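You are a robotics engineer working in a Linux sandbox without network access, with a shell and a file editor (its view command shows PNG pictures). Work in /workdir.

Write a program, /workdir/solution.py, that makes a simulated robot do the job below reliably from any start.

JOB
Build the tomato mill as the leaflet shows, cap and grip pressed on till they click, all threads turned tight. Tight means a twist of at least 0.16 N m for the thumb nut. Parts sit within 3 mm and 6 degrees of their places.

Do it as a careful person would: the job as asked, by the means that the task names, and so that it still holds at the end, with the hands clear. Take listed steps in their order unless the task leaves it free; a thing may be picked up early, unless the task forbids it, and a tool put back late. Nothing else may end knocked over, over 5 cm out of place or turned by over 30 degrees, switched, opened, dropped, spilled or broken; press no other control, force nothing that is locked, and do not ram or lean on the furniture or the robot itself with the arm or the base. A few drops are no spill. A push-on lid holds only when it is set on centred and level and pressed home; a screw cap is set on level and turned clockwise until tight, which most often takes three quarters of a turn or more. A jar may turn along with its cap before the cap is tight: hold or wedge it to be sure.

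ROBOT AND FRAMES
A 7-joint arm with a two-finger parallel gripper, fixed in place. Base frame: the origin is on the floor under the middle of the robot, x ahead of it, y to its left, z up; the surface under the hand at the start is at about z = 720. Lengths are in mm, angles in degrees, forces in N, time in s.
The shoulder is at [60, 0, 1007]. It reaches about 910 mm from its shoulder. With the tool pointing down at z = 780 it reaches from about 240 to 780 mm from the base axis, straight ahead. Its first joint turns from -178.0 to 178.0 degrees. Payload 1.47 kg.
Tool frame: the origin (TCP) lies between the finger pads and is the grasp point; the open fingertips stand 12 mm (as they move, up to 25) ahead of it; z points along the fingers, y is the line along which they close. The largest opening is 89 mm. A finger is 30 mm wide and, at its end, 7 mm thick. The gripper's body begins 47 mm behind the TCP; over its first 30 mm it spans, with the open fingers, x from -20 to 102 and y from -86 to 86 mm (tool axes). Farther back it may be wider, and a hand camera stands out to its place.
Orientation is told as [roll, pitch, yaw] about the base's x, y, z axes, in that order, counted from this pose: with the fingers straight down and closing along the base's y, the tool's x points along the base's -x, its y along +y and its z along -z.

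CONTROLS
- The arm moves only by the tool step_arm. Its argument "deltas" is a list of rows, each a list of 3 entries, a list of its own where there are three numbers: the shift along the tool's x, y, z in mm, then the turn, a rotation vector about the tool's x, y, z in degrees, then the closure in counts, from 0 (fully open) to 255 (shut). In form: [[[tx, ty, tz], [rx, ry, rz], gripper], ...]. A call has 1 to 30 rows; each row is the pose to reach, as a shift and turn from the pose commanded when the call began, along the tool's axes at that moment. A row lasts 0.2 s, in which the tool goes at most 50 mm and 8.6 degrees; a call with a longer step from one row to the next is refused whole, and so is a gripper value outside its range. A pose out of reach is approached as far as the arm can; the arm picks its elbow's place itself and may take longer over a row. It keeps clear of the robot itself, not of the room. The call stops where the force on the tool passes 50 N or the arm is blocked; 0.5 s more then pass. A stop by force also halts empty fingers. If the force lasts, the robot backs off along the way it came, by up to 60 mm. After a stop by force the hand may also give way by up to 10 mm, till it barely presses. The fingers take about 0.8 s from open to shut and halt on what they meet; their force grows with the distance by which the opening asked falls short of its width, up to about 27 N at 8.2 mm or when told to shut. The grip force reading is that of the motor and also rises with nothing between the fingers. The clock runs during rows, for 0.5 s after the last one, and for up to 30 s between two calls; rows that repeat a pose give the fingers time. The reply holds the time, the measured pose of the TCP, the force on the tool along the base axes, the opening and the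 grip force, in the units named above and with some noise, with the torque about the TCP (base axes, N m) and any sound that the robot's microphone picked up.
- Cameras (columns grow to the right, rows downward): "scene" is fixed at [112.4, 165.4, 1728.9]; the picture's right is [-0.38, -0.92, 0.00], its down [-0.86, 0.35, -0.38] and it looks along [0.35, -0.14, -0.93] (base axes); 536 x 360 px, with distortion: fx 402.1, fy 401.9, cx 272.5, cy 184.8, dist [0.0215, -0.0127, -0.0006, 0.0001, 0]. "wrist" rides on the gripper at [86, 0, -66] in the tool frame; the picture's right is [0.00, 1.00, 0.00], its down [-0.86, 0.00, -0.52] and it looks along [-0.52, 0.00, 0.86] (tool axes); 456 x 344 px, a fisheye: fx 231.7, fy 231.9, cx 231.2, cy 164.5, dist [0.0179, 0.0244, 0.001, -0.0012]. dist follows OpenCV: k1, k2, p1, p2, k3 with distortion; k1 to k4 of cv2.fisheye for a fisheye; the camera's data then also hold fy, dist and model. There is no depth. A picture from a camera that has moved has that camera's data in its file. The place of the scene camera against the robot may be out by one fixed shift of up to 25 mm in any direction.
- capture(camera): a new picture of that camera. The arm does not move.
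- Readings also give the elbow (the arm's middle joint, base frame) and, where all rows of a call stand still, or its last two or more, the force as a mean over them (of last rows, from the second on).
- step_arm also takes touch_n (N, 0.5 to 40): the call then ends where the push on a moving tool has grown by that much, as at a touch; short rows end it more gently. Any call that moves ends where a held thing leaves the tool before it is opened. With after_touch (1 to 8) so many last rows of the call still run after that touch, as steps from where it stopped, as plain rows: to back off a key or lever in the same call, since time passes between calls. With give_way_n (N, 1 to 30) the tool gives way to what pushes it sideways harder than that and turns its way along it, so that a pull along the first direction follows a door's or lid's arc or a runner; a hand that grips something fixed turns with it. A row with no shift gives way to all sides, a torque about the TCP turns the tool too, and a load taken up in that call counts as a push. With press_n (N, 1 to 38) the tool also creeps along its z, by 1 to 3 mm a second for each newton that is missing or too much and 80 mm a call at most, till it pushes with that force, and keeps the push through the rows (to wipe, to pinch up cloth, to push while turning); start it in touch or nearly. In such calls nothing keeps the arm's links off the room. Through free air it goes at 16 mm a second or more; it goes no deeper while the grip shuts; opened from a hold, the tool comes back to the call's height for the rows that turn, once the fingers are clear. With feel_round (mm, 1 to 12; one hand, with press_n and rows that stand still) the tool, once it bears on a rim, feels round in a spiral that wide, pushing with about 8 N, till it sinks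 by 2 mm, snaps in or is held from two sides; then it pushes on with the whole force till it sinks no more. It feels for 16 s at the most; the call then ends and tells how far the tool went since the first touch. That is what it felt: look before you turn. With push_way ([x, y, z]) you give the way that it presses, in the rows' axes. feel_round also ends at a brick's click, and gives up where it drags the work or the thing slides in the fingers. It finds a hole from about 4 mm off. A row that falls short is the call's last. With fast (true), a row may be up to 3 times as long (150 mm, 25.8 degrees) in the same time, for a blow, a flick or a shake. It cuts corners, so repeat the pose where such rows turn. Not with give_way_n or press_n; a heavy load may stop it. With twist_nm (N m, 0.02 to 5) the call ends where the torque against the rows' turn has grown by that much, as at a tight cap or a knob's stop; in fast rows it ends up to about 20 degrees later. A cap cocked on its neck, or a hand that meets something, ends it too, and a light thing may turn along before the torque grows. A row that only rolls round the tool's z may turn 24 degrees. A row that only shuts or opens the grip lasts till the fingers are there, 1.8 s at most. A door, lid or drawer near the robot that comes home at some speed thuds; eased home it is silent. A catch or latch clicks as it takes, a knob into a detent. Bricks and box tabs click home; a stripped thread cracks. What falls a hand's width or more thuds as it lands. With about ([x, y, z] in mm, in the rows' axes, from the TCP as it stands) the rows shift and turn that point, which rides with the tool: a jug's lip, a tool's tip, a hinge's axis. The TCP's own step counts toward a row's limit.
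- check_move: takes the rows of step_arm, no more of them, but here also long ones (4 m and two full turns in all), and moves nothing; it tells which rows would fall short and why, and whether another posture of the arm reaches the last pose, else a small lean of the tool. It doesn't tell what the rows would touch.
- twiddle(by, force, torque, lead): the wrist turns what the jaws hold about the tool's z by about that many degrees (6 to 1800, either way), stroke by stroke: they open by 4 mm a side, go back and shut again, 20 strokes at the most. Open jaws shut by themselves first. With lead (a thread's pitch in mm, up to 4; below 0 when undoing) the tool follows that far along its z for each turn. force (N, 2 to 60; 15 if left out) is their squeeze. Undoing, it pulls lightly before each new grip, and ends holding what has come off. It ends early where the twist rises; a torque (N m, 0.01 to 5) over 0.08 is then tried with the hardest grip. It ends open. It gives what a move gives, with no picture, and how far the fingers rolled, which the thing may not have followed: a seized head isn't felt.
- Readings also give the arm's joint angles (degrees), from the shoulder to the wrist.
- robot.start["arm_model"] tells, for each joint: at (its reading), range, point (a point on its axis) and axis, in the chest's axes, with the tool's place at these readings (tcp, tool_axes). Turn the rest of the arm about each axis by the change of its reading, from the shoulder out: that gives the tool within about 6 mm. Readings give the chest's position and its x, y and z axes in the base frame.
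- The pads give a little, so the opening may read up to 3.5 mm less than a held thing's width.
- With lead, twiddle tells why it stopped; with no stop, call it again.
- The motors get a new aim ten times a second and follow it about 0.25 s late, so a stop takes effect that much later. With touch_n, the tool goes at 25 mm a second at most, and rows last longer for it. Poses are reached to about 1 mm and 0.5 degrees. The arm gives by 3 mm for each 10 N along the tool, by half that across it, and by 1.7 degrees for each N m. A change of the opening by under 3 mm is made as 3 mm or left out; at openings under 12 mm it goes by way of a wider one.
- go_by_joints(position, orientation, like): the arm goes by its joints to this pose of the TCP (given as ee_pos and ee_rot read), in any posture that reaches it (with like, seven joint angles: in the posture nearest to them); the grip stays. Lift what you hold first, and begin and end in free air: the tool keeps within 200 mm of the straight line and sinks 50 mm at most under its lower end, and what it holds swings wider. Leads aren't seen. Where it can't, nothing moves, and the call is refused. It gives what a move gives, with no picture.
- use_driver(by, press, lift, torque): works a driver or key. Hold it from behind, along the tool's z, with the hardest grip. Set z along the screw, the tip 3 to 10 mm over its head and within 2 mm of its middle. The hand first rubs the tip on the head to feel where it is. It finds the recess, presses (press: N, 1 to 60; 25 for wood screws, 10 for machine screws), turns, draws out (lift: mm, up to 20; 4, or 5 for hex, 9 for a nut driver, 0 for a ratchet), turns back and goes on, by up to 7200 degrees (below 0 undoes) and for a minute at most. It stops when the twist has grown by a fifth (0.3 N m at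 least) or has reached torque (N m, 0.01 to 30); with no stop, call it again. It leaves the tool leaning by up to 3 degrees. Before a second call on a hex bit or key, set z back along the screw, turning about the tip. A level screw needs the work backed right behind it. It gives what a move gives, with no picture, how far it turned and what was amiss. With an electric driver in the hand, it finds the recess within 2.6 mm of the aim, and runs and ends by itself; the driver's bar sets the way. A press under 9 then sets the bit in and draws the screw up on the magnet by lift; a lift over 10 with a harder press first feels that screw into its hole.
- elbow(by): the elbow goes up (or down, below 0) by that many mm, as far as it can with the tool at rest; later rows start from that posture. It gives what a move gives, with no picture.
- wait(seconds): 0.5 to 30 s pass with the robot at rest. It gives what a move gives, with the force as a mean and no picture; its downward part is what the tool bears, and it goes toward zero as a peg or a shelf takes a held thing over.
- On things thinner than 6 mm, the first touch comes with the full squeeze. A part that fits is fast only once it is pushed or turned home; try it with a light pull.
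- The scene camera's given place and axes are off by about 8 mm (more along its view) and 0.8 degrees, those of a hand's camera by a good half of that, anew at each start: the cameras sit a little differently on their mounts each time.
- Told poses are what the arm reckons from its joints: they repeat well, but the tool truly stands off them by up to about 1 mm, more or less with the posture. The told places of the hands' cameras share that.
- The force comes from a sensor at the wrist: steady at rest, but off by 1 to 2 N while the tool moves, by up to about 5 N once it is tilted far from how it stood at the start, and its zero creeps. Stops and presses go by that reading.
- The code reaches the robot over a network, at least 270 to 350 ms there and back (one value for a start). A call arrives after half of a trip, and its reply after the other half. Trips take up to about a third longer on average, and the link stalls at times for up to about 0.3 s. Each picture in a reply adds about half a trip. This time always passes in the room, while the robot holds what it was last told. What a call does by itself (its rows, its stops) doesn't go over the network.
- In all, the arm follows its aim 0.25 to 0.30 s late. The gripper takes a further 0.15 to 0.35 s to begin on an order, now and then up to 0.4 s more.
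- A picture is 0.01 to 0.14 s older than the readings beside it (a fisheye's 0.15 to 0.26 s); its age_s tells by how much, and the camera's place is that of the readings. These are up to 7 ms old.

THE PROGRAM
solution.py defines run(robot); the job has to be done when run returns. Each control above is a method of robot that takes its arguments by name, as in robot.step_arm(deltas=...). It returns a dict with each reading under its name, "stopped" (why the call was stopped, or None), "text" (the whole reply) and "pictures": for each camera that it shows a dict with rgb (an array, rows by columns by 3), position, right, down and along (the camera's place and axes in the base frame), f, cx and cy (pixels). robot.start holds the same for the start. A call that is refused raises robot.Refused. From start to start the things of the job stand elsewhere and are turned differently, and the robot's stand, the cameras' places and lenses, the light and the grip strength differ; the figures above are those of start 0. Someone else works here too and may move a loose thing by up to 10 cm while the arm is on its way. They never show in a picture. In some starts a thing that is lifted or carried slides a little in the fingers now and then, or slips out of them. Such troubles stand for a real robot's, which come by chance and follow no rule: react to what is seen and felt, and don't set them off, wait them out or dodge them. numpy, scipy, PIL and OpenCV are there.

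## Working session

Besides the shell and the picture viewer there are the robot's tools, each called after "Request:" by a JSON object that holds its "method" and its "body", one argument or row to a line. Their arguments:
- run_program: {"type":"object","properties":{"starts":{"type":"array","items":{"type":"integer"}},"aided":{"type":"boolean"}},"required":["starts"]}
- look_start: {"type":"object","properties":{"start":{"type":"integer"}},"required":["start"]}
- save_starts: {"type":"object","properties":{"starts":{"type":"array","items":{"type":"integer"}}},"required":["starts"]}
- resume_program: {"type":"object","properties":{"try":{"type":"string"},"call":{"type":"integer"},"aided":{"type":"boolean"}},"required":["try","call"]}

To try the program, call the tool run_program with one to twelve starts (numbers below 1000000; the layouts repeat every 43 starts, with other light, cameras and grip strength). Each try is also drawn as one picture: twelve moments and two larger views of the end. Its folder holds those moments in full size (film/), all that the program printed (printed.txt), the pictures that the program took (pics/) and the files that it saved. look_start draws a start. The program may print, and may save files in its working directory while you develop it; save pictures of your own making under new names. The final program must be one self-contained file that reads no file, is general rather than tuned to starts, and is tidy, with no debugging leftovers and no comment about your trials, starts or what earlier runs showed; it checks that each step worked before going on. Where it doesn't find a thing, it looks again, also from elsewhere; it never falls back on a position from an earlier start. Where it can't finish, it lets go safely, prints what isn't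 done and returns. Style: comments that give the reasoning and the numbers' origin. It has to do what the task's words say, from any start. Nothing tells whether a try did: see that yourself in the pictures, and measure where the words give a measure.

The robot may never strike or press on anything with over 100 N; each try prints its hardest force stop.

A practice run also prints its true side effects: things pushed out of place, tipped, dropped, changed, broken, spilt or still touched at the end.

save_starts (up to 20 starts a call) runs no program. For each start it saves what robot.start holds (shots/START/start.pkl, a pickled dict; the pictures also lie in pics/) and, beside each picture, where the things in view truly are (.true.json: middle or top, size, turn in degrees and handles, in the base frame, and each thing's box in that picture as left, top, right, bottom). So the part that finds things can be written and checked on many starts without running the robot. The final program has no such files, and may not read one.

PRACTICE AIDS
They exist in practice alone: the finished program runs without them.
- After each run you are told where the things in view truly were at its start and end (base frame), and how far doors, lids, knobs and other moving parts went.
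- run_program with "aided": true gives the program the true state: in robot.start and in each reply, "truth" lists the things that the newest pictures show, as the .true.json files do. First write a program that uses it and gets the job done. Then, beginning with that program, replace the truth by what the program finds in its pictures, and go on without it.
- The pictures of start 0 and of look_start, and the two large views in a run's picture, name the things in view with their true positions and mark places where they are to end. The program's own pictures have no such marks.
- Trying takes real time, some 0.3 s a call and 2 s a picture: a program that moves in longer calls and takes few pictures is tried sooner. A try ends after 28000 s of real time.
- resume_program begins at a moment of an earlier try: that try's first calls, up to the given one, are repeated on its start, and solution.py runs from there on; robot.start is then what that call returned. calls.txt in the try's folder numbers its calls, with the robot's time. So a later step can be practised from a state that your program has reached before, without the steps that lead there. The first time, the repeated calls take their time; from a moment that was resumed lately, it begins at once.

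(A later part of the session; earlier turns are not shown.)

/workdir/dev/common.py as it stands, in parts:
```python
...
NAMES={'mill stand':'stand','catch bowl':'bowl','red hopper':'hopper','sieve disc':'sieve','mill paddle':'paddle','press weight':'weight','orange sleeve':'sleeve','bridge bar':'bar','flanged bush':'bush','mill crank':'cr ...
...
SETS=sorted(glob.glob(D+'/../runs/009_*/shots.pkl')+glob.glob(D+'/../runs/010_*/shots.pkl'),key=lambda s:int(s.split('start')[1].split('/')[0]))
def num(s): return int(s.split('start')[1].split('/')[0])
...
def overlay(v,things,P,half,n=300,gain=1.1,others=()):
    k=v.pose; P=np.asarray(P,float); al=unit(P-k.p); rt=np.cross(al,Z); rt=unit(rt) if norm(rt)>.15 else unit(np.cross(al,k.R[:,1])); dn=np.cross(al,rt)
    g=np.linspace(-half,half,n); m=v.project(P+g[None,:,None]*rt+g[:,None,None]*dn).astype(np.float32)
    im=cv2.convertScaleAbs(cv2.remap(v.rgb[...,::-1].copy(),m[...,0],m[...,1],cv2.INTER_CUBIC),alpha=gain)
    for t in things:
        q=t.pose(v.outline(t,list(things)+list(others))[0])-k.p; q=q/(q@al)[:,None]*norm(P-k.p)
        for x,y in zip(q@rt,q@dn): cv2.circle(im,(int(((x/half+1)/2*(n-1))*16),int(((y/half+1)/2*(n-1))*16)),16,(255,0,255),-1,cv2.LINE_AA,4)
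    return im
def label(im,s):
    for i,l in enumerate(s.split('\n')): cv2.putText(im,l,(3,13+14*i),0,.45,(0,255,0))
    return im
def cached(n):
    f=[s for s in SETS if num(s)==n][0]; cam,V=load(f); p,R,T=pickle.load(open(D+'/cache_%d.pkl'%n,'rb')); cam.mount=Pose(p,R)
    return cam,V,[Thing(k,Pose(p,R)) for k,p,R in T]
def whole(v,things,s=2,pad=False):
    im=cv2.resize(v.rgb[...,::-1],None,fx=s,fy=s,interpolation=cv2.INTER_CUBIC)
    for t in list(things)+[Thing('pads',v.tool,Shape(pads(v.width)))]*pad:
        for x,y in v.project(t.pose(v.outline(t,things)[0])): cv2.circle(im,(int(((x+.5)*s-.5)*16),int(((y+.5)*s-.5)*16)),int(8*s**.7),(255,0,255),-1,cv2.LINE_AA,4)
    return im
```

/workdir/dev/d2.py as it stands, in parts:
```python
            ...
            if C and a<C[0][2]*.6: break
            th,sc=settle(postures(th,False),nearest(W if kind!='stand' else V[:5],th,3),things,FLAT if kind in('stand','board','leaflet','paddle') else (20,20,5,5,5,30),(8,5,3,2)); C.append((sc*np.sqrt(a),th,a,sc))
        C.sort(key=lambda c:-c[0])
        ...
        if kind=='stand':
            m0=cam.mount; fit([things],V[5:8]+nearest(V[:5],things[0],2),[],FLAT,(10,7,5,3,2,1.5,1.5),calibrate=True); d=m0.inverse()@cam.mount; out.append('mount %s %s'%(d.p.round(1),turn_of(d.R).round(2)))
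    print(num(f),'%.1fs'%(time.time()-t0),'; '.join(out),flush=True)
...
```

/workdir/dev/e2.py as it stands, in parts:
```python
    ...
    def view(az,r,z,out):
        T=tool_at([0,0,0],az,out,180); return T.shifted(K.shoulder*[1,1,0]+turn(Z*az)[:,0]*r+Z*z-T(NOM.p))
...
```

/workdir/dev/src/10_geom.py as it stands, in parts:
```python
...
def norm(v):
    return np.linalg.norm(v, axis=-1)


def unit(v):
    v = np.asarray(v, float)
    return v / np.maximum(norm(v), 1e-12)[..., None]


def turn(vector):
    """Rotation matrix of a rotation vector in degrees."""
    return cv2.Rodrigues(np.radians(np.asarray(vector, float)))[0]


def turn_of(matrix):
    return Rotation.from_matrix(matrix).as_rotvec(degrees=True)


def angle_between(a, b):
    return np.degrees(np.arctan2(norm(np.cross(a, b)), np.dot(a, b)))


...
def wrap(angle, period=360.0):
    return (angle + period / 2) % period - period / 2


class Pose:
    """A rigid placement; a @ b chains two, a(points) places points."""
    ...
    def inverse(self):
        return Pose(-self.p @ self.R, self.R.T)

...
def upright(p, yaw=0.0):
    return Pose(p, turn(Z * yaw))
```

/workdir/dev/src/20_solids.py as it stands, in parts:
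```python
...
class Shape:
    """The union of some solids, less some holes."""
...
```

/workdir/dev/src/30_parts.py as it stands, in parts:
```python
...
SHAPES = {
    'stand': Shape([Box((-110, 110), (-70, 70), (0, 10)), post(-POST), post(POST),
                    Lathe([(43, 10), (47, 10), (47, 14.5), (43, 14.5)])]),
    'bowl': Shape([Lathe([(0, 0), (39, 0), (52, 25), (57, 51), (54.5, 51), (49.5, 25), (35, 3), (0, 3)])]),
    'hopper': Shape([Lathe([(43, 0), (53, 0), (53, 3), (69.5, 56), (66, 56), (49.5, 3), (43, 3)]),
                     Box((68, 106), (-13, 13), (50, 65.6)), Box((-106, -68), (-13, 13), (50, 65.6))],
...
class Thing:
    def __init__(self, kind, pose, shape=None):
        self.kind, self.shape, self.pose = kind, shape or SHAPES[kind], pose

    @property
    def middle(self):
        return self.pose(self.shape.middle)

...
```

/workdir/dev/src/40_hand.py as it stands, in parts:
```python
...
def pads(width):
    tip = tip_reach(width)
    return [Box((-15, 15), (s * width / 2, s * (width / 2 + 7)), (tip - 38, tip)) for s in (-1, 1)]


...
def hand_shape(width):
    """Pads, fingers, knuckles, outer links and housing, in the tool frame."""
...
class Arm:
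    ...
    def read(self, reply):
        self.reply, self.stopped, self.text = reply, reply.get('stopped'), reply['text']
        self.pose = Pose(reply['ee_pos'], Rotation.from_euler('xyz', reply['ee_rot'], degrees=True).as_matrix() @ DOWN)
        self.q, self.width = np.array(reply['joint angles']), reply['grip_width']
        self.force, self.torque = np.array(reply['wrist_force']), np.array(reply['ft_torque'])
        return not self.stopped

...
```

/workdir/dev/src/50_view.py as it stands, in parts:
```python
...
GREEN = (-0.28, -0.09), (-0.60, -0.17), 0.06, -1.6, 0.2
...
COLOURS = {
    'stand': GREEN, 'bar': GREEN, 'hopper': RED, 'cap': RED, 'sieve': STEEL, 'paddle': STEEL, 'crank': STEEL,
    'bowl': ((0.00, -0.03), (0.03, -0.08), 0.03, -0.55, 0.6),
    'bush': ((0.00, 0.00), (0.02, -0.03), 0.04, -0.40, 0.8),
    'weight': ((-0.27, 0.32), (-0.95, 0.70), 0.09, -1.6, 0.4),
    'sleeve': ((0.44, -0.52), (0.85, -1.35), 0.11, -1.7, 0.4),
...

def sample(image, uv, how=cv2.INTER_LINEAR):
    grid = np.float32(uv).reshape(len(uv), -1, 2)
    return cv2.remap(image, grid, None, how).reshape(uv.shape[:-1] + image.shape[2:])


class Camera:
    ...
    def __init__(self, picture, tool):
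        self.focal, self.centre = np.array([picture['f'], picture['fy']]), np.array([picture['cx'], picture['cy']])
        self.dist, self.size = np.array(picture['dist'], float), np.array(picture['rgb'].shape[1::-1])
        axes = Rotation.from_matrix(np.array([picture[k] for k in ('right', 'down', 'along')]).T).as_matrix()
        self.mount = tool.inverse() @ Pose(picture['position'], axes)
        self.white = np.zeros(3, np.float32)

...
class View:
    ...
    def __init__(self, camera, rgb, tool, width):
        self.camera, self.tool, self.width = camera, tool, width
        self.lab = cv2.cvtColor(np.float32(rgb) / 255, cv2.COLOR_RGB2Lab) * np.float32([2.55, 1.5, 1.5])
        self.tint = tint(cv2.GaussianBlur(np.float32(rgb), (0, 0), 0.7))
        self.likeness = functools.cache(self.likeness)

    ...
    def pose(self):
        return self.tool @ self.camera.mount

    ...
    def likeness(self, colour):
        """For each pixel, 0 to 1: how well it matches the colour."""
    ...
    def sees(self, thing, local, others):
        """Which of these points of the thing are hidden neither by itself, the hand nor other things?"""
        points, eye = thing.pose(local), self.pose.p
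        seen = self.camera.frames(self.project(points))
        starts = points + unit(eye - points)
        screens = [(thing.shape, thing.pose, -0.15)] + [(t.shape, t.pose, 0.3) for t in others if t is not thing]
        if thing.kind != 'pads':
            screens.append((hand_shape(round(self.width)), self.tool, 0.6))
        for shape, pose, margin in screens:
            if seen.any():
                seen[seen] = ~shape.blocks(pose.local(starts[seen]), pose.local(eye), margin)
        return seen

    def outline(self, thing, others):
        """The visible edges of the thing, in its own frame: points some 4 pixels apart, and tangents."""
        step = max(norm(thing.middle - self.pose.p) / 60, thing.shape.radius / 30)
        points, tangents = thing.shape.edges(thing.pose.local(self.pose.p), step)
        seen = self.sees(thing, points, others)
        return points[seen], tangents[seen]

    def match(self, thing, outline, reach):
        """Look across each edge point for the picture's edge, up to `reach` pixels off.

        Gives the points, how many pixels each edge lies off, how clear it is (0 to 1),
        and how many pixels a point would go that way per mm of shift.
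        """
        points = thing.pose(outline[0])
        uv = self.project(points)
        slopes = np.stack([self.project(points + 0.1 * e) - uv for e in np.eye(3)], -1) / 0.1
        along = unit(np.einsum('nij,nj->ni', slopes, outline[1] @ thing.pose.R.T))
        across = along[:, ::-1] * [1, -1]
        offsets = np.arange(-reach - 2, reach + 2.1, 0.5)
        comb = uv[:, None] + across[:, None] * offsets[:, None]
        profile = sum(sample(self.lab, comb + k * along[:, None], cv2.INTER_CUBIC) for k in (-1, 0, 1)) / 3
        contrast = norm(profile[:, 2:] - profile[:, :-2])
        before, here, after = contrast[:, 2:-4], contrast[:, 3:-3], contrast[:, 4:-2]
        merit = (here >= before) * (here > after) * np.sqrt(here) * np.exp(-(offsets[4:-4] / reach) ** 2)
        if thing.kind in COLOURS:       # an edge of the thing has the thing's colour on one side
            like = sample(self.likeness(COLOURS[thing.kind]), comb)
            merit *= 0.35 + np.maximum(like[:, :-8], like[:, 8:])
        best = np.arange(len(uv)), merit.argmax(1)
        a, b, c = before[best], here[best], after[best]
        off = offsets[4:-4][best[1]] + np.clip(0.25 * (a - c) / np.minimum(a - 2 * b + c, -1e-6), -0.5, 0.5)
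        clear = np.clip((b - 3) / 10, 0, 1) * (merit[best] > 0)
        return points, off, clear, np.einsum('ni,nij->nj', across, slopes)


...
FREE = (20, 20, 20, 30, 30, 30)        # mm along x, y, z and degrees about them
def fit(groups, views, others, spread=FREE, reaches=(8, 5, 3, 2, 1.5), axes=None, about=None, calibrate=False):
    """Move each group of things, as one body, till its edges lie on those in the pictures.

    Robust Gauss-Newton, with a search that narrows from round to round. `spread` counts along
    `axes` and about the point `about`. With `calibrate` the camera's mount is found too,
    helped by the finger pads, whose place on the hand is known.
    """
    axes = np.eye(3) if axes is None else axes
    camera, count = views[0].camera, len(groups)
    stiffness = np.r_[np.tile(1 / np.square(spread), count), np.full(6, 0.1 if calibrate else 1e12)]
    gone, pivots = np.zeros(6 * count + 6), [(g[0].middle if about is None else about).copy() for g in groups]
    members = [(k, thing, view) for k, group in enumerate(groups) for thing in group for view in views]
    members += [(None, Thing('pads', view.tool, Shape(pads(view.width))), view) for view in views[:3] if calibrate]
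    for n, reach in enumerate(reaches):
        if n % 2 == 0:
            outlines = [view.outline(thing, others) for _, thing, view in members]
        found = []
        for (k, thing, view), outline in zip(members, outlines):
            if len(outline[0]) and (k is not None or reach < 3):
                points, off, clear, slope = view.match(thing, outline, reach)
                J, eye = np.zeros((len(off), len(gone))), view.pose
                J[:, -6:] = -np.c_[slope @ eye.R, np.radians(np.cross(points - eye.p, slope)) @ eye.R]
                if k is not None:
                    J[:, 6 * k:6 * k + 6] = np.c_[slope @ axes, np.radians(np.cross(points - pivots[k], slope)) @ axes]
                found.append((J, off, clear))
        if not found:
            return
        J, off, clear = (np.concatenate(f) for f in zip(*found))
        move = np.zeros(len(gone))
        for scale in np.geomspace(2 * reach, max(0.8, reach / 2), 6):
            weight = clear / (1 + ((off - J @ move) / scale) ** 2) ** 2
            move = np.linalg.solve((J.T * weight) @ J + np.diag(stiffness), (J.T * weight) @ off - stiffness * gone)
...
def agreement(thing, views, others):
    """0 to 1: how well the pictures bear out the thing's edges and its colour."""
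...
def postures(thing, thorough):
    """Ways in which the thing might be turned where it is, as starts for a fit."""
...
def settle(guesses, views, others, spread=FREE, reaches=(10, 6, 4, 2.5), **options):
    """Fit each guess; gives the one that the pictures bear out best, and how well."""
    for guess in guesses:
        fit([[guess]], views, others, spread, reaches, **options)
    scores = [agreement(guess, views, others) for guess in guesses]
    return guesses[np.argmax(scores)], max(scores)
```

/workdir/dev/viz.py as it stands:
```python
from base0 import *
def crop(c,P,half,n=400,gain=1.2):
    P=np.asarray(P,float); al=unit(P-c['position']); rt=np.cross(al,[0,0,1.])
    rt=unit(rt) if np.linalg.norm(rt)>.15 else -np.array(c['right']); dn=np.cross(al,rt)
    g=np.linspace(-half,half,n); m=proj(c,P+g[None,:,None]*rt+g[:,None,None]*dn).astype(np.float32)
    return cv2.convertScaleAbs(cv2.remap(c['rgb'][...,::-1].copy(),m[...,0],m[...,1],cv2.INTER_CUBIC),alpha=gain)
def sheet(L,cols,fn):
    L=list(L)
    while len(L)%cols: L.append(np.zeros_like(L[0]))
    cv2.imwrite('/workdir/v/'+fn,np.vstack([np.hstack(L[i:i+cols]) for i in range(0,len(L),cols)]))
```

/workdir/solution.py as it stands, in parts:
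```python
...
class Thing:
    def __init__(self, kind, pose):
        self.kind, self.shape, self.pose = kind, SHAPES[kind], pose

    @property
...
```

```bash
cd /workdir/dev && python - <<'E'
p='/workdir/dev/src/50_view.py'; s=open(p).read()
s=s.replace('''With `calibrate` the camera's mount is found too,
    helped by the finger pads, whose place on the hand is known.
''','''With `calibrate` the camera's mount is found too.
''')
s=s.replace("    members += [(None, Thing('pads', view.tool, Shape(pads(view.width))), view) for view in views[:3] if calibrate]\n","")
s=s.replace("if len(outline[0]) and (k is not None or reach < 3):","if len(outline[0]):")
s=s.replace('''                if k is not None:
                    J[:, 6 * k''','''                J[:, 6 * k''')
s=s.replace('''        screens = [(thing.shape, thing.pose, -0.15)] + [(t.shape, t.pose, 0.3) for t in others if t is not thing]
        if thing.kind != 'pads':
            screens.append((hand_shape(round(self.width)), self.tool, 0.6))
''','''        screens = [(thing.shape, thing.pose, -0.15), (hand_shape(round(self.width)), self.tool, 0.6)]
        screens += [(t.shape, t.pose, 0.3) for t in others if t is not thing]
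''')
s=s.replace('''        if thing.kind in COLOURS:       # an edge of the thing has the thing's colour on one side
            like = sample(self.likeness(COLOURS[thing.kind]), comb)
            merit *= 0.35 + np.maximum(like[:, :-8], like[:, 8:])
''','''        like = sample(self.likeness(COLOURS[thing.kind]), comb)
        merit *= 0.35 + np.maximum(like[:, :-8], like[:, 8:])     # the thing's own edge has its colour beside it
''')
s=s.replace("np.full(6, 0.1 if calibrate else 1e12)","np.full(6, 0.01 if calibrate else 1e12)")
open(p,'w').write(s)
p='/workdir/dev/src/30_parts.py'; s=open(p).read()
s=s.replace('''    def __init__(self, kind, pose, shape=None):
        self.kind, self.shape, self.pose = kind, shape or SHAPES[kind], pose
''','''    def __init__(self, kind, pose):
        self.kind, self.shape, self.pose = kind, SHAPES[kind], pose
''')
open(p,'w').write(s)
s=open('common.py').read().replace("for t in list(things)+[Thing('pads',v.tool,Shape(pads(v.width)))]*pad:","for t in things:"); open('common.py','w').write(s)
s=open('d2.py').read().replace("(10,7,5,3,2,1.5,1.5),calibrate","(20,14,10,7,5,3,2,1.5,1.5),calibrate").replace("(20,20,5,5,5,30)","(20,20,10,5,5,30)"); open('d2.py','w').write(s)
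E
export OMP_NUM_THREADS=1; (python d2.py 0 2 4 5 10 14 15 19 > o1.txt 2>&1 &  python d2.py 22 26 27 33 36 38 39 > o2.txt 2>&1; wait); cat o1.txt o2.txt | sed 's/; board/;B/g; s/hopper/H/;s/sleeve/S/g;s/paddle/P/' 
cat > d4.py <<'E'
from common import *
L=[]; keep=[]
for f in SETS:
    n=num(f); cam,V,T=cached(n)
    for a,b in zip(V[8::2],V[9::2]):
        k=NAMES[a.tag[0]]; c=np.array(a.tag[1]); cand=[t for t in T if t.kind==k and norm(t.middle-c)<40]
        tr=[t for t in b.truth if t['name']==a.tag[0]]; tr=min(tr,key=lambda t:norm(t['centre']-c))
        if not cand or norm(tr['centre']-c)>3: print(n,k,'missing/moved'); continue
        th=cand[0]; O=[t for t in T if t is not th and t.kind!='leaflet' and (t.kind!='board' or 0)]; t0=time.time()
        G=postures(th,True); best,sc=settle(G,[a,b],O)
        fit([[best]],[a,b],O,FREE,(3,2,1.5)); sc=agreement(best,[a,b],O)
        alt=max([agreement(g,[a,b],O) for g in G if angle_between(g.pose.axis,best.pose.axis)>15 and not (k in('sleeve','weight') and angle_between(g.pose.axis,best.pose.axis)>165) or k in('paddle','crank') and abs(wrap(g.pose.yaw-best.pose.yaw))>15]+[0])
        bad=norm(best.middle-c)>2.5 or abs(best.pose.tilt-tr['tilt'])>3 and not(k in('sleeve','weight') and abs(180-best.pose.tilt-tr['tilt'])<3) or k in('paddle','crank') and abs(wrap(best.pose.yaw-tr['yaw']))>3
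        if bad or k not in ('paddle','crank'): print(n,k,'%.1fs sc %.2f alt %.2f'%(time.time()-t0,sc,alt),(best.middle-c).round(1),'tilt %.1f/%d'%(best.pose.tilt,tr['tilt']),'yaw %.1f/%d'%(best.pose.yaw,tr['yaw']) if k in('paddle','crank') else '','BAD'*int(bad),flush=True)
        if bad: L+=[label(overlay(v,[best],c,max(30,th.shape.radius),220),'%d'%n) for v in (a,b)]
        else: keep.append((n,V.index(a),k,best.pose.p,best.pose.R))
pickle.dump(keep,open('keep.pkl','wb'))
if L: sheet(L,8,'a.png')
E
python d4.py
```

```text
0 21.5s stand 0.61(3) 0.14; mount [-1.1  1.   0.7] [-0.12  0.33  0.42];B 0.59(0) 0.43(1);B 0.43(1) 0.23; leaflet 0.54 0.23; H 0.71(1); bowl 0.46(1); P 0.58(0) 0.30; sieve 0.76(2); bar 0.62(0) 0.37; weight 0.72(1); S 0.60(1) 0.35(2); S 0.35(2); nut 0.66(1) 0.65(1); nut 0.65(1); cap 0.65(0); bush 0.68(1); crank 0.46(0) 0.43; grip 0.23(10)
2 21.2s stand 0.51(6) 0.12; mount [  3.1  -6.  -12. ] [0.1  0.19 0.01];B 0.63(0);B 0.44(1) 0.20; leaflet 0.78 0.35; H 0.77(1); bowl 0.54(1); P 0.46(3) 0.38; sieve 0.78(1) 0.30; bar 0.75(1) 0.40; weight 0.79(0) 0.00; S 0.62(1) 0.61(1); S 0.61(1); nut 0.77(2) 0.73(2); nut 0.73(2); cap 0.65(1) 0.37; bush 0.66(0) 0.17; crank 0.61(1) 0.34; grip 0.26(10) 0.22
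4 19.4s stand 0.63(3) 0.13; mount [-0.1 -2.7  2. ] [-0.26 -0.4  -0.54];B 0.64(1);B 0.39(1) 0.22; leaflet 0.73 0.23; H 0.72(0); bowl 0.50(2); P 0.59(2) 0.22; sieve 0.69(1) 0.29; bar 0.78(0) 0.31; weight 0.76(1); S 0.38(1) 0.39(2); S 0.39(2) 0.33(2); nut 0.70(1) 0.66(2); nut 0.66(2); cap 0.70(1); bush 0.65(1) 0.22; crank 0.50(2) 0.28; grip 0.15!! 0.13
5 20.8s stand 0.71(6) 0.12; mount [7.1 1.3 5.8] [-0.09  0.12  0.31];B 0.64(1) 0.48(1);B 0.48(1); leaflet 0.50 0.18; H 0.78(1); bowl 0.49(2); P 0.60(1) 0.34; sieve 0.83(2); bar 0.75(1) 0.36; weight 0.82(0); S 0.61(1) 0.60(1); S 0.60(1); nut 0.66(1) 0.67(2); nut 0.67(2); cap 0.52(1) 0.36; bush 0.63(1) 0.31; crank 0.54(1) 0.34; grip 0.17(8)
10 18.5s stand 0.65(3); mount [ 3.3 -0.6 -5. ] [ 0.3  -0.06 -0.05];B 0.58(0);B 0.39(0) 0.24; leaflet 0.21 0.21; H 0.77(0); bowl 0.55(0); P 0.66(1) 0.30; sieve 0.78(0); bar 0.78(1); weight 0.77(1); S 0.67(1) 0.39(2); S 0.39(2); nut 0.71(2) 0.72(2); nut 0.72(2); cap 0.70(1) 0.56; bush 0.62(1) 0.25; crank 0.58(2); grip 0.14!! 0.14
14 20.3s stand 0.59(5); mount [ 2.5  0.6 -2.3] [0.22 0.33 0.3 ];B 0.56(1) 0.47(1);B 0.47(1); leaflet 0.74 0.13; H 0.67(1); bowl 0.45(1); P 0.55(1) 0.23; sieve 0.76(1); bar 0.67(1); weight 0.52(2); S 0.61(1) 0.60(1); S 0.60(1); nut 0.64(1); nut 0.42(1); cap 0.66(0) 0.34; bush 0.60(1); crank 0.54(2) 0.21; grip 0.20(7) 0.13
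15 20.4s stand 0.64(4); mount [2.  1.3 7.2] [-0.13 -0.61 -0.41];B 0.63(2) 0.56(1);B 0.56(1); leaflet 0.62 0.26; H 0.76(0); bowl 0.50(1); P 0.65(1) 0.38; sieve 0.74(2); bar 0.81(1); weight 0.78(1); S 0.71(2) 0.64(2); S 0.64(2); nut 0.74(3) 0.51(2); nut 0.51(2); cap 0.52(1) 0.41; bush 0.64(1) 0.00; crank 0.56(0) 0.37; grip 0.18(12) 0.15
19 19.3s stand 0.44(3) 0.16; mount [ 0.7  4.2 -6.6] [ 0.13  0.31 -0.42];B 0.58(1) 0.46(0);B 0.46(0); leaflet 0.62(27) 0.40; H 0.72(1); bowl 0.52(1); P 0.62(2) 0.35; sieve 0.69(1) 0.25; bar 0.76(1) 0.23; weight 0.79(1) 0.00; S 0.66(1) 0.65(1); S 0.65(1); nut 0.71(1); nut 0.41(5); cap 0.62(1) 0.30; bush 0.71(1) 0.25; crank 0.52(1) 0.27; grip 0.18!! 0.17(7)
22 19.6s stand 0.74(7); mount [-2.8  5.4  1.3] [ 0.08  0.15 -0.18];B 0.67(0) 0.44(1);B 0.44(1); leaflet 0.28 0.27; H 0.72(1); bowl 0.53(1); P 0.54(2) 0.35; sieve 0.75(1); bar 0.78(1); weight 0.78(2); S 0.58(2) 0.56(1); S 0.56(1); nut 0.69(1) 0.58(3); nut 0.58(3); cap 0.53(1) 0.38; bush 0.47(4) 0.30; crank 0.54(1); grip 0.18(9) 0.16
26 19.0s stand 0.58(3); mount [ 0.7 -1.4  5.5] [ 0.19 -0.01  0.43];B 0.62!! 0.41(1);B 0.41(1); leaflet 0.28 0.15; H 0.74(0); bowl 0.54(1) 0.32; P 0.59(2) 0.35; sieve 0.61(1); bar 0.80(1) 0.11; weight 0.25(14); S 0.64(1) 0.64(1); S 0.64(1); nut 0.71(1) 0.65(1); nut 0.65(1); cap 0.81(2) 0.44; bush 0.67(1) 0.36; crank 0.53(0); grip 0.28!! 0.28(2)
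27 19.6s stand 0.60(5) 0.10; mount [3.  4.1 0.6] [-0.13 -0.11  0.44];B 0.57(1);B 0.42(0); leaflet 0.67 0.30; H 0.68(1); bowl 0.50(0); P 0.60(1) 0.27; sieve 0.72(2) 0.28; bar 0.76(1) 0.32; weight 0.61(2); S 0.64(1) 0.57(1); S 0.57(1); nut 0.69(3) 0.65(1); nut 0.65(1); cap 0.61(1); bush 0.51(1) 0.25; crank 0.54(1) 0.33; grip 0.28(12) 0.21
33 19.9s stand 0.69(2); mount [1.1 1.2 2.4] [ 0.01  0.07 -0.23];B 0.68(1) 0.60(1);B 0.60(1); leaflet 0.72 0.17; H 0.77(1); bowl 0.58(1); P 0.62(1) 0.38; sieve 0.83(3); bar 0.76(0) 0.29; weight 0.84(1); S 0.72(1) 0.53(1); S 0.53(1); nut 0.70(0) 0.69(1); nut 0.69(1); cap 0.60(1) 0.45; bush 0.69(0) 0.29; crank 0.61(0) 0.35; grip 0.29(11)
36 19.3s stand 0.50(6); mount [ 2.5  6.9 -7.5] [ 0.15 -0.06  0.01];B 0.67(0) 0.54(1);B 0.54(1) 0.27; leaflet 0.78 0.24; H 0.81(1); bowl 0.48(1) 0.14; P 0.66(1) 0.37; sieve 0.75(2); bar 0.68(1) 0.37; weight 0.87(1); S 0.64(1) 0.62(1); S 0.62(1); nut 0.70(2) 0.68(2); nut 0.68(2); cap 0.70(1) 0.50; bush 0.66(2) 0.00; crank 0.50!! 0.51; grip 0.23!! 0.16(5)
38 21.4s stand 0.54(3) 0.17; mount [3.9 2.  4. ] [-0.    0.08 -0.13];B 0.61(1);B 0.40(1) 0.21; leaflet 0.54 0.30; H 0.74(1); bowl 0.48(1); P 0.61(1) 0.31; sieve 0.74(2) 0.13; bar 0.74(0) 0.37; weight 0.78(0); S 0.68(1) 0.62(1); S 0.62(1); nut 0.73(2) 0.67(0); nut 0.67(0); cap 0.73(1); bush 0.71(0); crank 0.58(1) 0.34; grip 0.28(7) 0.13
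39 19.3s stand 0.48(5); mount [ -5.8  -1.4 -11.5] [0.1  0.08 0.15];B 0.63(2);B 0.38(1) 0.20; leaflet 0.70 0.23; H 0.76(1); bowl 0.55(1); P 0.61(1) 0.28; sieve 0.71(2); bar 0.83(1); weight 0.79(2); S 0.67(1) 0.63(2); S 0.63(2); nut 0.72(2); nut 0.26(5); cap 0.76(2) 0.31; bush 0.63(1) 0.30; crank 0.54(2); grip 0.20!! 0.17(9)
0 bar 0.1s sc 0.78 alt 0.00 [0.8 0.2 0.3] tilt 11.9/13  
0 grip 0.9s sc 0.29 alt 0.22 [ 1.  -4.1 -0.3] tilt 98.7/90  BAD
0 sleeve 0.7s sc 0.70 alt 0.42 [0.7 0.1 1. ] tilt 91.7/90  
2 grip 0.9s sc 0.43 alt 0.36 [-0.5  0.3 -0.1] tilt 89.0/89  
4 grip missing/moved
4 sleeve 0.8s sc 0.55 alt 0.51 [ 0.9 -2.   1.5] tilt 105.5/90  BAD
4 sleeve 0.7s sc 0.67 alt 0.47 [-0.6  0.   0.9] tilt 94.7/90  BAD
5 grip 1.0s sc 0.29 alt 0.22 [ 0.8 -1.   9.3] tilt 63.5/90  BAD
5 crank missing/moved
5 cap 0.7s sc 0.67 alt 0.57 [ 0.3 -0.5  1.7] tilt 87.4/87  
5 nut 0.8s sc 0.58 alt 0.39 [-0.5 -0.9  0.4] tilt 18.6/19  
10 sleeve 0.7s sc 0.71 alt 0.48 [ 0.3 -0.4  0.3] tilt 90.1/90  
10 grip missing/moved
14 grip 0.9s sc 0.31 alt 0.23 [-0.3 -1.3  1.9] tilt 88.7/90  
14 crank 0.5s sc 0.47 alt 0.31 [0.1 1.  1.1] tilt 4.5/0 yaw -47.4/-47 BAD
14 weight 0.8s sc 0.79 alt 0.46 [0.1 0.4 1.3] tilt 151.3/29  
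14 nut 0.8s sc 0.54 alt 0.35 [ 0.3 -0.6 -0.6] tilt 56.5/53  BAD
15 cap 0.7s sc 0.69 alt 0.54 [0.3 0.1 1.4] tilt 39.5/39  
15 nut 0.9s sc 0.45 alt 0.36 [-0.5 -2.3 -0.3] tilt 56.2/44  BAD
15 grip 1.0s sc 0.14 alt 0.14 [15.  -1.9 -2.3] tilt 88.3/90  BAD
19 nut 0.9s sc 0.40 alt 0.34 [-1.3  1.9 -0.8] tilt 33.4/45  BAD
19 grip missing/moved
22 grip 1.0s sc 0.42 alt 0.24 [-0.  -0.3  0. ] tilt 89.6/90  
22 cap 0.7s sc 0.47 alt 0.44 [ 0.1 -0.4  3.1] tilt 1.4/180  BAD
22 nut 0.8s sc 0.45 alt 0.40 [-2.9  1.2 -1. ] tilt 28.9/44  BAD
26 paddle 1.4s sc 0.66 alt 0.59 [-0.5 -0.6  2.7] tilt 0.1/0 yaw 150.3/151 BAD
26 crank 0.5s sc 0.54 alt 0.27 [ 0.6 -0.7  3. ] tilt 1.0/0 yaw 63.7/64 BAD
26 grip missing/moved
27 grip 1.0s sc 0.17 alt 0.14 [  6.3 -10.3   0.3] tilt 89.3/90  BAD
27 weight 0.8s sc 0.76 alt 0.46 [ 0.6 -0.6  0.9] tilt 153.1/27  
33 grip 1.0s sc 0.34 alt 0.18 [ 3.3 -0.2  1.5] tilt 92.7/90  BAD
33 cap 0.8s sc 0.69 alt 0.59 [-0.8  0.4  1.2] tilt 88.6/89  
33 bowl 0.2s sc 0.40 alt 0.00 [-0.5  0.6  2.3] tilt 9.5/11  
36 bar 0.1s sc 0.80 alt 0.00 [-1.  -0.2 -2.1] tilt 16.8/18  
36 crank missing/moved
36 grip missing/moved
36 bowl 0.2s sc 0.40 alt 0.00 [1.5 0.9 1. ] tilt 11.4/11  
36 sieve missing/moved
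38 bar 0.1s sc 0.77 alt 0.00 [-0.7 -0.4 -0.3] tilt 23.8/24  
38 grip 1.0s sc 0.34 alt 0.20 [-1.9 -0.4  2.1] tilt 79.1/90  BAD
38 nut 0.9s sc 0.58 alt 0.45 [-0.5 -0.  -0.1] tilt 18.3/20  
39 grip missing/moved
39 nut 1.1s sc 0.38 alt 0.28 [ 2.3 -3.2  3.3] tilt 98.2/90  BAD
```

View /workdir/v/a.png

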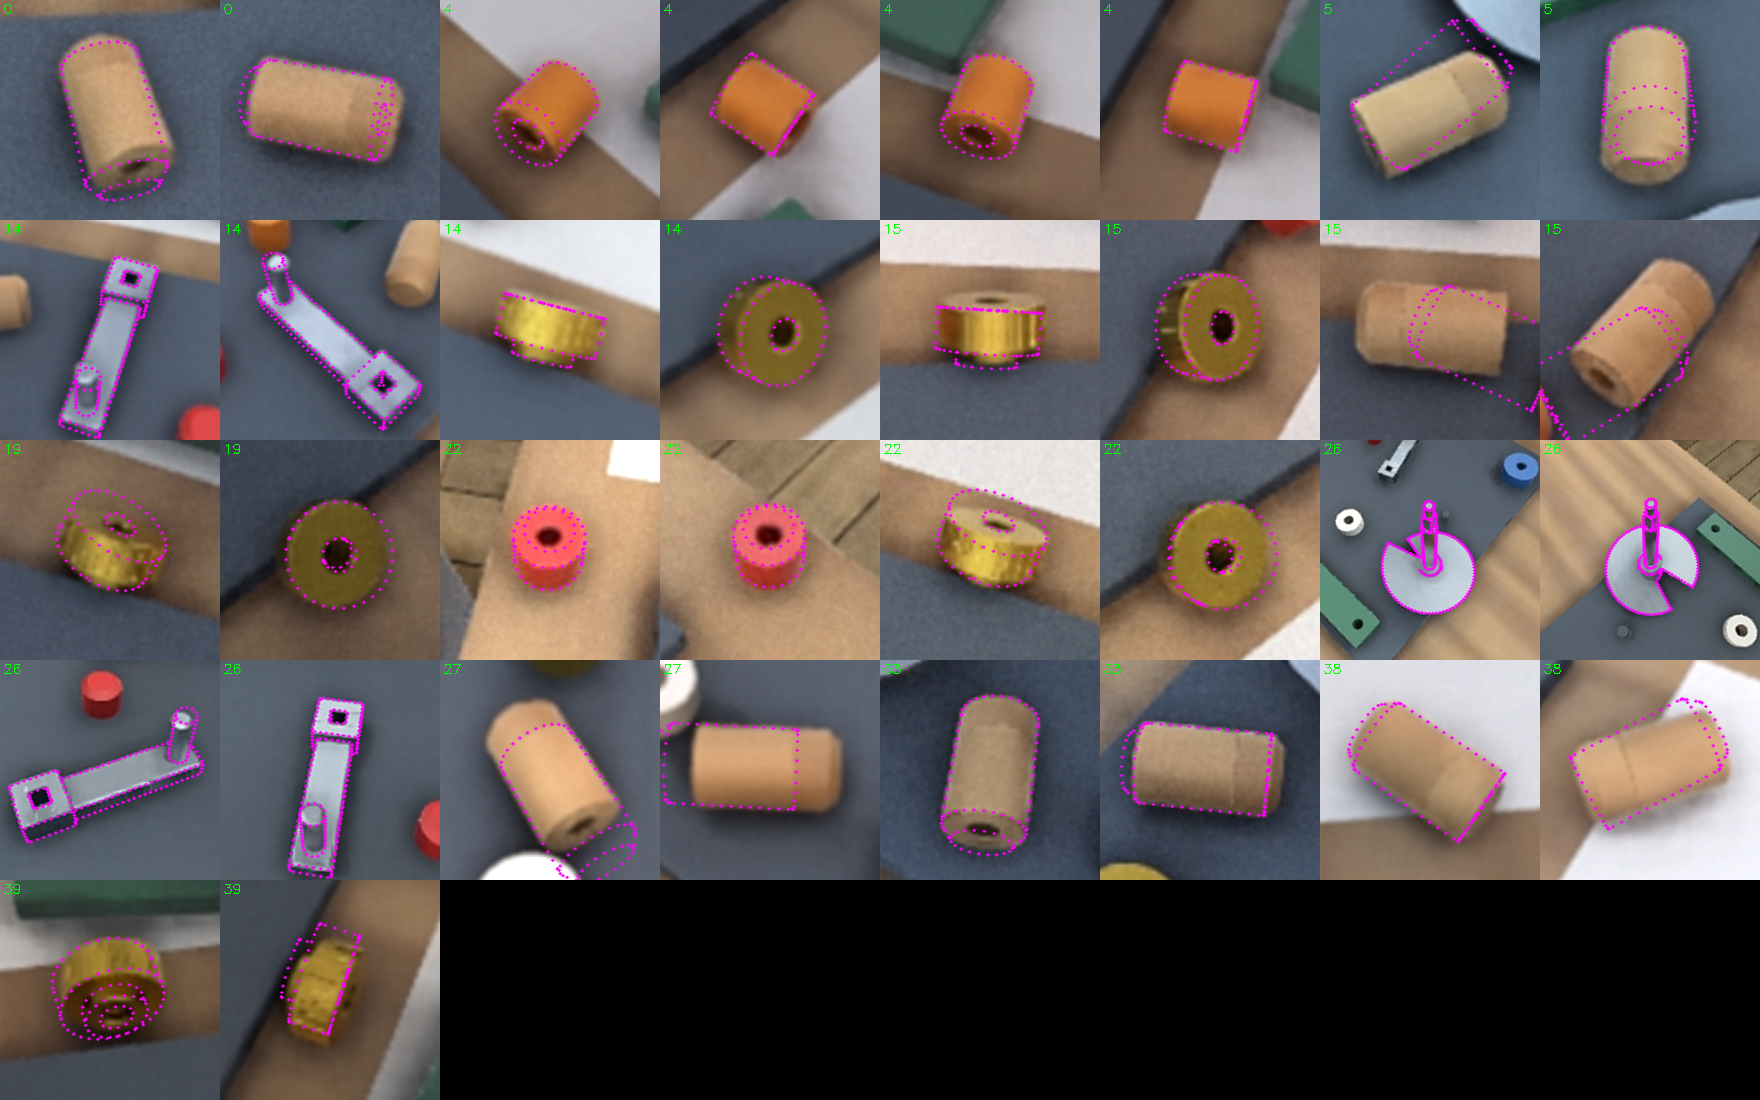

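```bash
cd /workdir/dev && cat > d5.py <<'E'
from common import *
for f in SETS:
    n=num(f)
    if str(n) not in sys.argv[1:]: continue
    cam,V,T=cached(n); m0=cam.mount; out=[]
    tr=[t for v in (V[5],V[-1]) for t in v.truth if t['name'] in NAMES]
    def flat(th):
        if th.kind in('board','stand'): return True
        c=[t for t in tr if NAMES[t['name']]==th.kind and norm(t['centre']-th.middle)<5]
        return th.kind in('weight','bush','sleeve','bar','nut','sieve','hopper') and c and all(t['tilt']==0 for t in c) and (n,th.kind)!=(36,'sieve')
    F=[t for t in T if flat(t)]; O=[t for t in T if t.kind!='leaflet']
    for name,G,W in (('boards',[t for t in F if t.kind in('board','stand')],V[:8]),('parts',F,V[:8]),('gold',F,V[5:]),):
        for t in G: t.pose=upright(t.pose.p,t.pose.yaw)
        fit([[t] for t in G],W,O,(20,20,20,.02,.02,20),(3,2,1.5,1.5),calibrate=True); d=m0.inverse()@cam.mount
        out.append('%s %s %s'%(name,(m0.R@d.p).round(1),turn_of(d.R).round(2)))
    print(n,' | '.join(out),'z',' '.join('%s%.1f'%(t.kind[:2],t.pose.p[2]-720) for t in F),flush=True)
E
export OMP_NUM_THREADS=1; (python d5.py 0 2 4 5 10 14 15 19 > o1.txt 2>&1 &  python d5.py 22 26 27 33 36 38 39 > o2.txt 2>&1; wait); cat o1.txt o2.txt
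```

```text
0 boards [-0.4  0.4  0.9] [ 0.06 -0.04 -0.05] | parts [-0.3  0.5  1.3] [ 0.02 -0.05 -0.03] | gold [ 0.  -0.4  0.5] [-0.01  0.07 -0.02] z st0.6 bo-1.0 bo-0.5 ho7.6 si8.0 we10.0 sl10.5 nu10.0 nu10.3 bu10.2
2 boards [-0.4  0.8  0.6] [ 0.04 -0.13  0.02] | parts [-0.2  0.9  1.2] [-0.02 -0.14  0.04] | gold [ 0.6 -0.2  0.1] [-0.11  0.04  0.04] z st0.1 bo-1.5 bo-2.7 ho8.2 si6.6 ba9.4 we9.4 sl9.3 sl9.5 nu9.4 nu9.1 bu9.2
4 boards [-0.5  0.6  1.2] [ 0.04 -0.15  0.04] | parts [-0.4  0.9  1.1] [ 0.   -0.18  0.09] | gold [-0.1  0.2  0.8] [ 0.03 -0.06  0.05] z st0.3 bo-1.3 bo-1.6 ho7.4 si7.2 ba9.3 we9.4 nu9.7 nu9.4 bu9.5
5 boards [-0.6  0.8  2.1] [ 0.05 -0.14 -0.07] | parts [-0.7  0.8  2.3] [ 0.03 -0.14 -0.05] | gold [0.1 0.2 0.9] [-0.04 -0.04 -0.12] z st0.8 bo-1.3 bo-1.0 ho8.4 si10.0 ba9.7 we9.6 sl9.6 sl9.8 nu9.5 bu9.6
10 boards [-0.4  0.4  0.4] [ 0.06 -0.09  0.09] | parts [-0.3  0.5  0.6] [ 0.01 -0.1   0.07] | gold [0.  0.1 0.5] [-0.05 -0.04  0.02] z st0.9 bo-1.2 bo-1.1 ho8.2 si7.7 ba9.5 we9.7 sl9.6 nu9.9 nu9.7 bu9.7
14 boards [-0.7  0.2  0.1] [ 0.13 -0.03 -0.05] | parts [-0.4  0.2  0.4] [ 0.06 -0.03 -0.08] | gold [ 0.  -0.1  2.4] [-0.09 -0.03 -0.11] z st-0.1 bo-2.2 bo-1.5 ho6.4 si6.9 ba8.8 sl8.6 sl9.0 nu9.0 bu8.6
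15 boards [-0.3  0.3  1.1] [ 0.03 -0.06  0.05] | parts [-0.2  0.3  1. ] [-0.   -0.05  0.08] | gold [ 0.4 -0.4  1.4] [-0.16  0.05  0.1 ] z st1.4 bo-0.6 bo0.4 ho8.9 si10.2 ba9.9 we10.0 sl10.0 sl10.0 nu10.1 bu9.9
19 boards [-0.5  0.3  0. ] [ 0.09 -0.06 -0.01] | parts [-0.4  0.4  0.3] [ 0.05 -0.07  0.  ] | gold [ 0.4 -0.2 -0.3] [-0.07  0.03  0.02] z st0.6 bo-0.7 bo-1.1 ho9.6 si9.2 ba10.1 we10.2 sl10.0 sl10.3 nu10.1 bu10.3
22 boards [-0.6  0.2  0.5] [ 0.09 -0.03 -0.02] | parts [-0.4  0.3  0.8] [ 0.02 -0.06 -0.01] | gold [-0.1  0.3  0.1] [ 0.06 -0.12  0.09] z st0.5 bo-1.1 bo-1.7 ho8.6 si7.0 ba9.7 we9.9 sl10.1 sl10.0 nu9.7 bu18.7
26 boards [-0.8  0.6  0. ] [ 0.16 -0.11 -0.01] | parts [-1.   0.8  0.3] [ 0.16 -0.15  0.  ] | gold [-0.4 -0.2 -0.5] [ 0.07 -0.06  0.05] z st3.4 bo1.5 bo1.5 ho12.8 si10.5 ba12.7 sl12.5 sl12.2 nu12.3 nu12.5 bu12.9
27 boards [-0.3 -0.1  0.4] [ 0.06  0.03 -0.11] | parts [-0.2 -0.1  0.4] [ 0.03  0.04 -0.1 ] | gold [ 0.3 -0.4 -0.4] [-0.02  0.12 -0.08] z st1.5 bo-0.9 bo-2.4 ho9.9 si8.9 ba10.1 sl0.4 sl10.4 nu10.4 nu9.2 bu10.3
33 boards [-0.3  0.5  1.2] [ 0.02 -0.09 -0.03] | parts [-0.3  0.5  1.3] [ 0.01 -0.1  -0.03] | gold [-0.2  0.5  2.1] [-0.03 -0.1   0.  ] z st1.1 bo-1.5 bo-1.3 ho7.6 si9.2 ba9.2 we9.4 sl-0.9 sl9.3 nu9.1 nu9.2 bu9.2
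36 boards [-0.7 -0.1 -0.8] [ 0.15  0.03 -0.11] | parts [-0.7 -0.2 -0.7] [ 0.13  0.05 -0.1 ] | gold [ 0.3 -1.1 -1.4] [-0.02  0.18 -0.03] z st2.0 bo-0.3 bo-0.2 ho10.1 we10.5 sl9.7 sl10.3 nu10.3 nu10.3 bu10.2
38 boards [-0.5  0.3  1.9] [ 0.02 -0.07  0.06] | parts [-0.4  0.3  1.8] [-0.01 -0.06  0.05] | gold [0.5 0.3 1.7] [-0.12 -0.06  0.01] z st0.0 bo-1.9 bo-1.7 ho9.2 si7.8 we8.9 sl9.2 sl8.2 nu9.2 bu9.1
39 boards [-0.4  0.3 -1. ] [ 0.11 -0.05 -0.03] | parts [-0.3  0.4 -0.7] [ 0.08 -0.05 -0.05] | gold [ 0.1  0.4 -0.5] [ 0.04 -0.1  -0.02] z st0.8 bo-0.6 bo-2.1 ho9.0 si8.7 ba9.9 we10.7 sl10.6 sl10.6 nu10.4 bu10.8
```

```bash
cd /workdir/dev && python - <<'E'
p='/workdir/dev/src/50_view.py'; s=open(p).read()
a=s.index('GREEN = '); b=s.index('def sample')
s=s[:a]+'''GREEN = (-0.28, -0.09), (-0.60, -0.17), 0.06, -1.8, 0.1
RED = (0.70, 0.05), (1.90, 0.00), 0.16, -2.2, 0.2
STEEL = (-0.03, 0.05), (-0.09, 0.10), 0.04, -0.6, 0.7
COLOURS = {
    'stand': GREEN, 'bar': GREEN, 'hopper': RED, 'cap': RED, 'sieve': STEEL, 'paddle': STEEL, 'crank': STEEL,
    'bowl': ((0.00, -0.03), (0.03, -0.08), 0.03, -0.7, 0.5),
    'bush': ((0.00, 0.00), (0.02, -0.03), 0.04, -0.55, 0.7),
    'weight': ((-0.27, 0.32), (-0.95, 0.70), 0.09, -1.8, 0.3),
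    'sleeve': ((0.44, -0.52), (0.85, -1.35), 0.11, -1.9, 0.3),
    'nut': ((0.08, -0.50), (0.26, -1.45), 0.10, -2.1, 0.5),
    'grip': ((0.19, -0.25), (0.26, -0.35), 0.05, -0.62, 0.3),
    'board': ((-0.08, 0.11), (-0.14, 0.18), 0.04, -1.3, -0.6),
    'leaflet': ((0.00, 0.00), (-0.01, 0.01), 0.08, -0.9, 0.2),
}


'''+s[b:]
open(p,'w').write(s)
E
cat >> common.py <<'E'
def measure(items):
    """items: (thing, views, others); prints the mean size of each feature"""
    rows=[]
    for th,views,O in items:
        for v in views:
            o=v.outline(th,O)
            if len(o[0]): W,off,w,G=v.match(th,o,3); rows.append((o[0],o[1],G@th.pose.R,off,w))
    P,T,G,off,w=[np.concatenate(a) for a in zip(*rows)]; sh=th.shape; out=[]
    for s in sh.solids+sh.holes:
        if isinstance(s,Lathe):
            q=P-s.origin; r=np.hypot(q[:,0],q[:,1]); rad=unit(q*[1,1,0]); cur=[]
            for r0,z0 in s.outline:
                if r0: cur.append((f'({r0:g},{z0:g})',(abs(r-r0)<.01)&(abs(q[:,2]-z0)<.01),[rad,Z+0*rad],(r0,z0)))
            for (r0,z0),(r1,z1) in s.sides:
                if abs(z1-z0)>2.5: cur.append((f'side{r0:g},{z0:g}-{z1:g}',(abs(T[:,2])>.1)&(abs(r-r0-(r1-r0)*(q[:,2]-z0)/(z1-z0))<.01)&((q[:,2]-z0)*(q[:,2]-z1)<0),[rad],((r0+r1)/2,)))
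            for nm,m,dirs,base in cur:
                if (w[m]>.3).sum()<8: continue
                J=np.stack([(G*d).sum(1)[m] for d in dirs],1); x=np.zeros(len(dirs))
                for it in range(10): ww=w[m]/(1+((off[m]-J@x)/1.)**2)**2; x=np.linalg.solve((J.T*ww)@J+np.eye(len(x))*.1,(J.T*ww)@off[m])
                out.append(f'{nm}>{",".join(f"{a:.1f}" for a in x+base)}'+(f'@{s.origin[0]:g}' if s.origin[0] else '')+f'[{ww.sum():.0f}/{m.sum()}]')
        elif isinstance(s,Box):
            q=P-s.middle; on=abs(abs(q)-s.half)<.01; m=(on.sum(1)>=2)&(abs(q)<s.half+.01).all(1)
            if m.sum()<8: continue
            J=np.stack([G[m,k]*(on[m,k]&(q[m,k]*sg>0)) for k in range(3) for sg in (-1,1)],1); x=np.zeros(6)
            for it in range(10): ww=w[m]/(1+((off[m]-J@x)/1.)**2)**2; x=np.linalg.solve((J.T*ww)@J+np.eye(6)*.1,(J.T*ww)@off[m])
            out.append('box'+str((np.array([s.middle[k]+sg*s.half[k] for k in range(3) for sg in (-1,1)])+x).round(1).tolist()))
    print(th.kind,' '.join(out))
E
cat > d6.py <<'E'
from common import *
I={}; L=[]
for f in SETS:
    n=num(f); cam,V,T=cached(n)
    for a,b in zip(V[8::2],V[9::2]):
        k=NAMES[a.tag[0]]; c=np.array(a.tag[1]); tr=min([t for t in b.truth if t['name']==a.tag[0]],key=lambda t:norm(t['centre']-c))
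        if norm(tr['centre']-c)>3 or k in('bar','bowl','sieve'): continue
        O=[t for t in T if t.kind not in(k,'leaflet','grip')]
        G=[Thing(k,Pose(c+Z-R@SHAPES[k].middle,R)) for R in ([turn(Z*y)@turn(Y*tr['tilt']) for y in range(0,360,20)] if k in SMALL else [turn(Z*tr['yaw'])@turn(X*tr['tilt']*s) for s in (1,-1)])]
        best,sc=settle(G,[a,b],O,FREE,(5,4,3,2,2,2))
        I.setdefault(k,[]).append((best,[a,b],O))
        if k in('grip','nut','cap'): print(n,k,'%.2f'%sc,(best.middle-c).round(1),'%.1f/%d'%(best.pose.tilt,tr['tilt']),end='; ')
        if n in (22,26,39,38): L+=[label(overlay(v,[best],c,25,300),'%d'%n) for v in (a,b) if k in ('grip','nut','cap')]
print()
for k in I: measure(I[k])
sheet(L,6,'a.png')
E
python d6.py
```

```text
0 grip 0.58 [0.9 0.  1.3] 89.5/90; 2 grip 0.57 [-0.5  0.4 -0.2] 89.2/89; 4 grip 0.60 [-0.  -0.3  0.2] 87.5/88; 5 grip 0.56 [-0.2 -1.2  1. ] 89.2/90; 5 cap 0.66 [ 0.3 -0.5  1.7] 87.4/87; 5 nut 0.62 [-0.5 -0.9  0.4] 18.5/19; 10 grip 0.66 [0.1 0.4 0.3] 114.9/116; 14 grip 0.54 [ 0.1 -0.3  1.1] 89.9/90; 14 nut 0.58 [ 0.4 -0.6 -0.5] 56.5/53; 15 cap 0.70 [0.4 0.1 1.3] 39.6/39; 15 nut 0.52 [ 1.1 -0.5  1.9] 44.4/44; 15 grip 0.56 [ 0.6 -0.3  1.6] 89.8/90; 19 nut 0.46 [ 0.9 -0.5 -0.2] 44.6/45; 19 grip 0.52 [-0.1 -0.5  0.7] 90.1/90; 22 grip 0.61 [-0.  -0.3 -0.1] 89.8/90; 22 cap 0.62 [ 0.1 -0.5 -0.6] 178.5/180; 22 nut 0.58 [ 0.2  0.5 -0.6] 43.7/44; 26 grip 0.56 [-1.2  0.3  0.6] 108.2/109; 27 grip 0.57 [-0.4 -0.3  0.2] 89.4/90; 33 grip 0.56 [-0.   0.7  1.4] 89.3/90; 33 cap 0.70 [-0.8  0.4  1.1] 88.7/89; 36 grip 0.46 [-0.6 -1.  -0.7] 87.8/90; 38 grip 0.55 [-0.3 -0.9  0.7] 90.4/90; 38 nut 0.62 [-0.5  0.  -0.1] 18.2/20; 39 grip 0.44 [ 0.9 -0.6  0.3] 90.2/90; 39 nut 0.45 [ 1.4 -0.3  0.8] 89.8/90; 
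paddle (11,0)>11.0,0.1[19/24] (11,26)>11.2,31.4[132/433] (5,26)>3.2,29.6[77/168] (5,101)>5.0,101.1[137/249] side11,0-26>11.0[88/185] side5,26-101>4.7[868/1361] box[-3.1, 3.0, -3.1, 3.2, 101.4, 115.1] (2.9,115)>2.5,113.9[99/210] (2.9,125)>2.6,124.2[226/360] side2.9,115-125>2.4[90/180]
grip (4.2,0)>3.9,0.1[106/162] (11,0)>11.0,-0.2[387/579] (11,34)>11.0,34.9[207/441] (8,38)>7.9,38.0[257/362] side11,0-34>11.2[666/756] side11,34-38>9.9[85/116]
crank box[-9.9, 10.2, -10.1, 10.1, 0.1, 12.6] box[10.2, 67.9, -7.8, 7.7, 0.3, 8.2] (4,8.2)>3.7,7.8@60[52/178] (4,33.4)>3.7,33.1@60[102/326] side4,8.2-33.4>3.9@60[166/520] box[-3.4, 3.7, -3.5, 3.5, -0.2, 12.7]
sleeve (4.5,0)>4.3,0.3[31/48] (10,0)>9.8,-0.1[103/148] (10,20)>9.6,20.1[92/147] (4.5,20)>4.4,19.9[30/48] side10,0-20>10.2[94/114]
cap (3.2,0)>3.0,0.2[32/48] (9.4,0)>9.4,-0.1[115/142] (9.4,12.6)>9.5,12.8[76/114] (6.5,16)>6.6,16.0[45/72] side9.4,0-12.6>9.5[52/76] side9.4,12.6-16>8.0[15/20]
nut (4.4,0)>3.8,0.8[10/24] (8.3,0)>8.3,0.2[41/72] (8.3,4)>8.2,4.3[4/11] (14,4)>13.8,4.1[164/248] (14,15)>14.1,14.9[311/453] (4.4,15)>4.1,14.8[109/156] side14,4-15>14.0[66/112] side4.4,15-0>4.2[12/16]
weight (5.4,0)>5.7,-0.6[7/8] (20,0)>20.0,0.2[73/89] (20,16)>20.1,15.9[137/192] (5.4,16)>5.1,15.6[33/48] side20,0-16>20.1[42/48] side5.4,16-0>5.4[6/8]
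```

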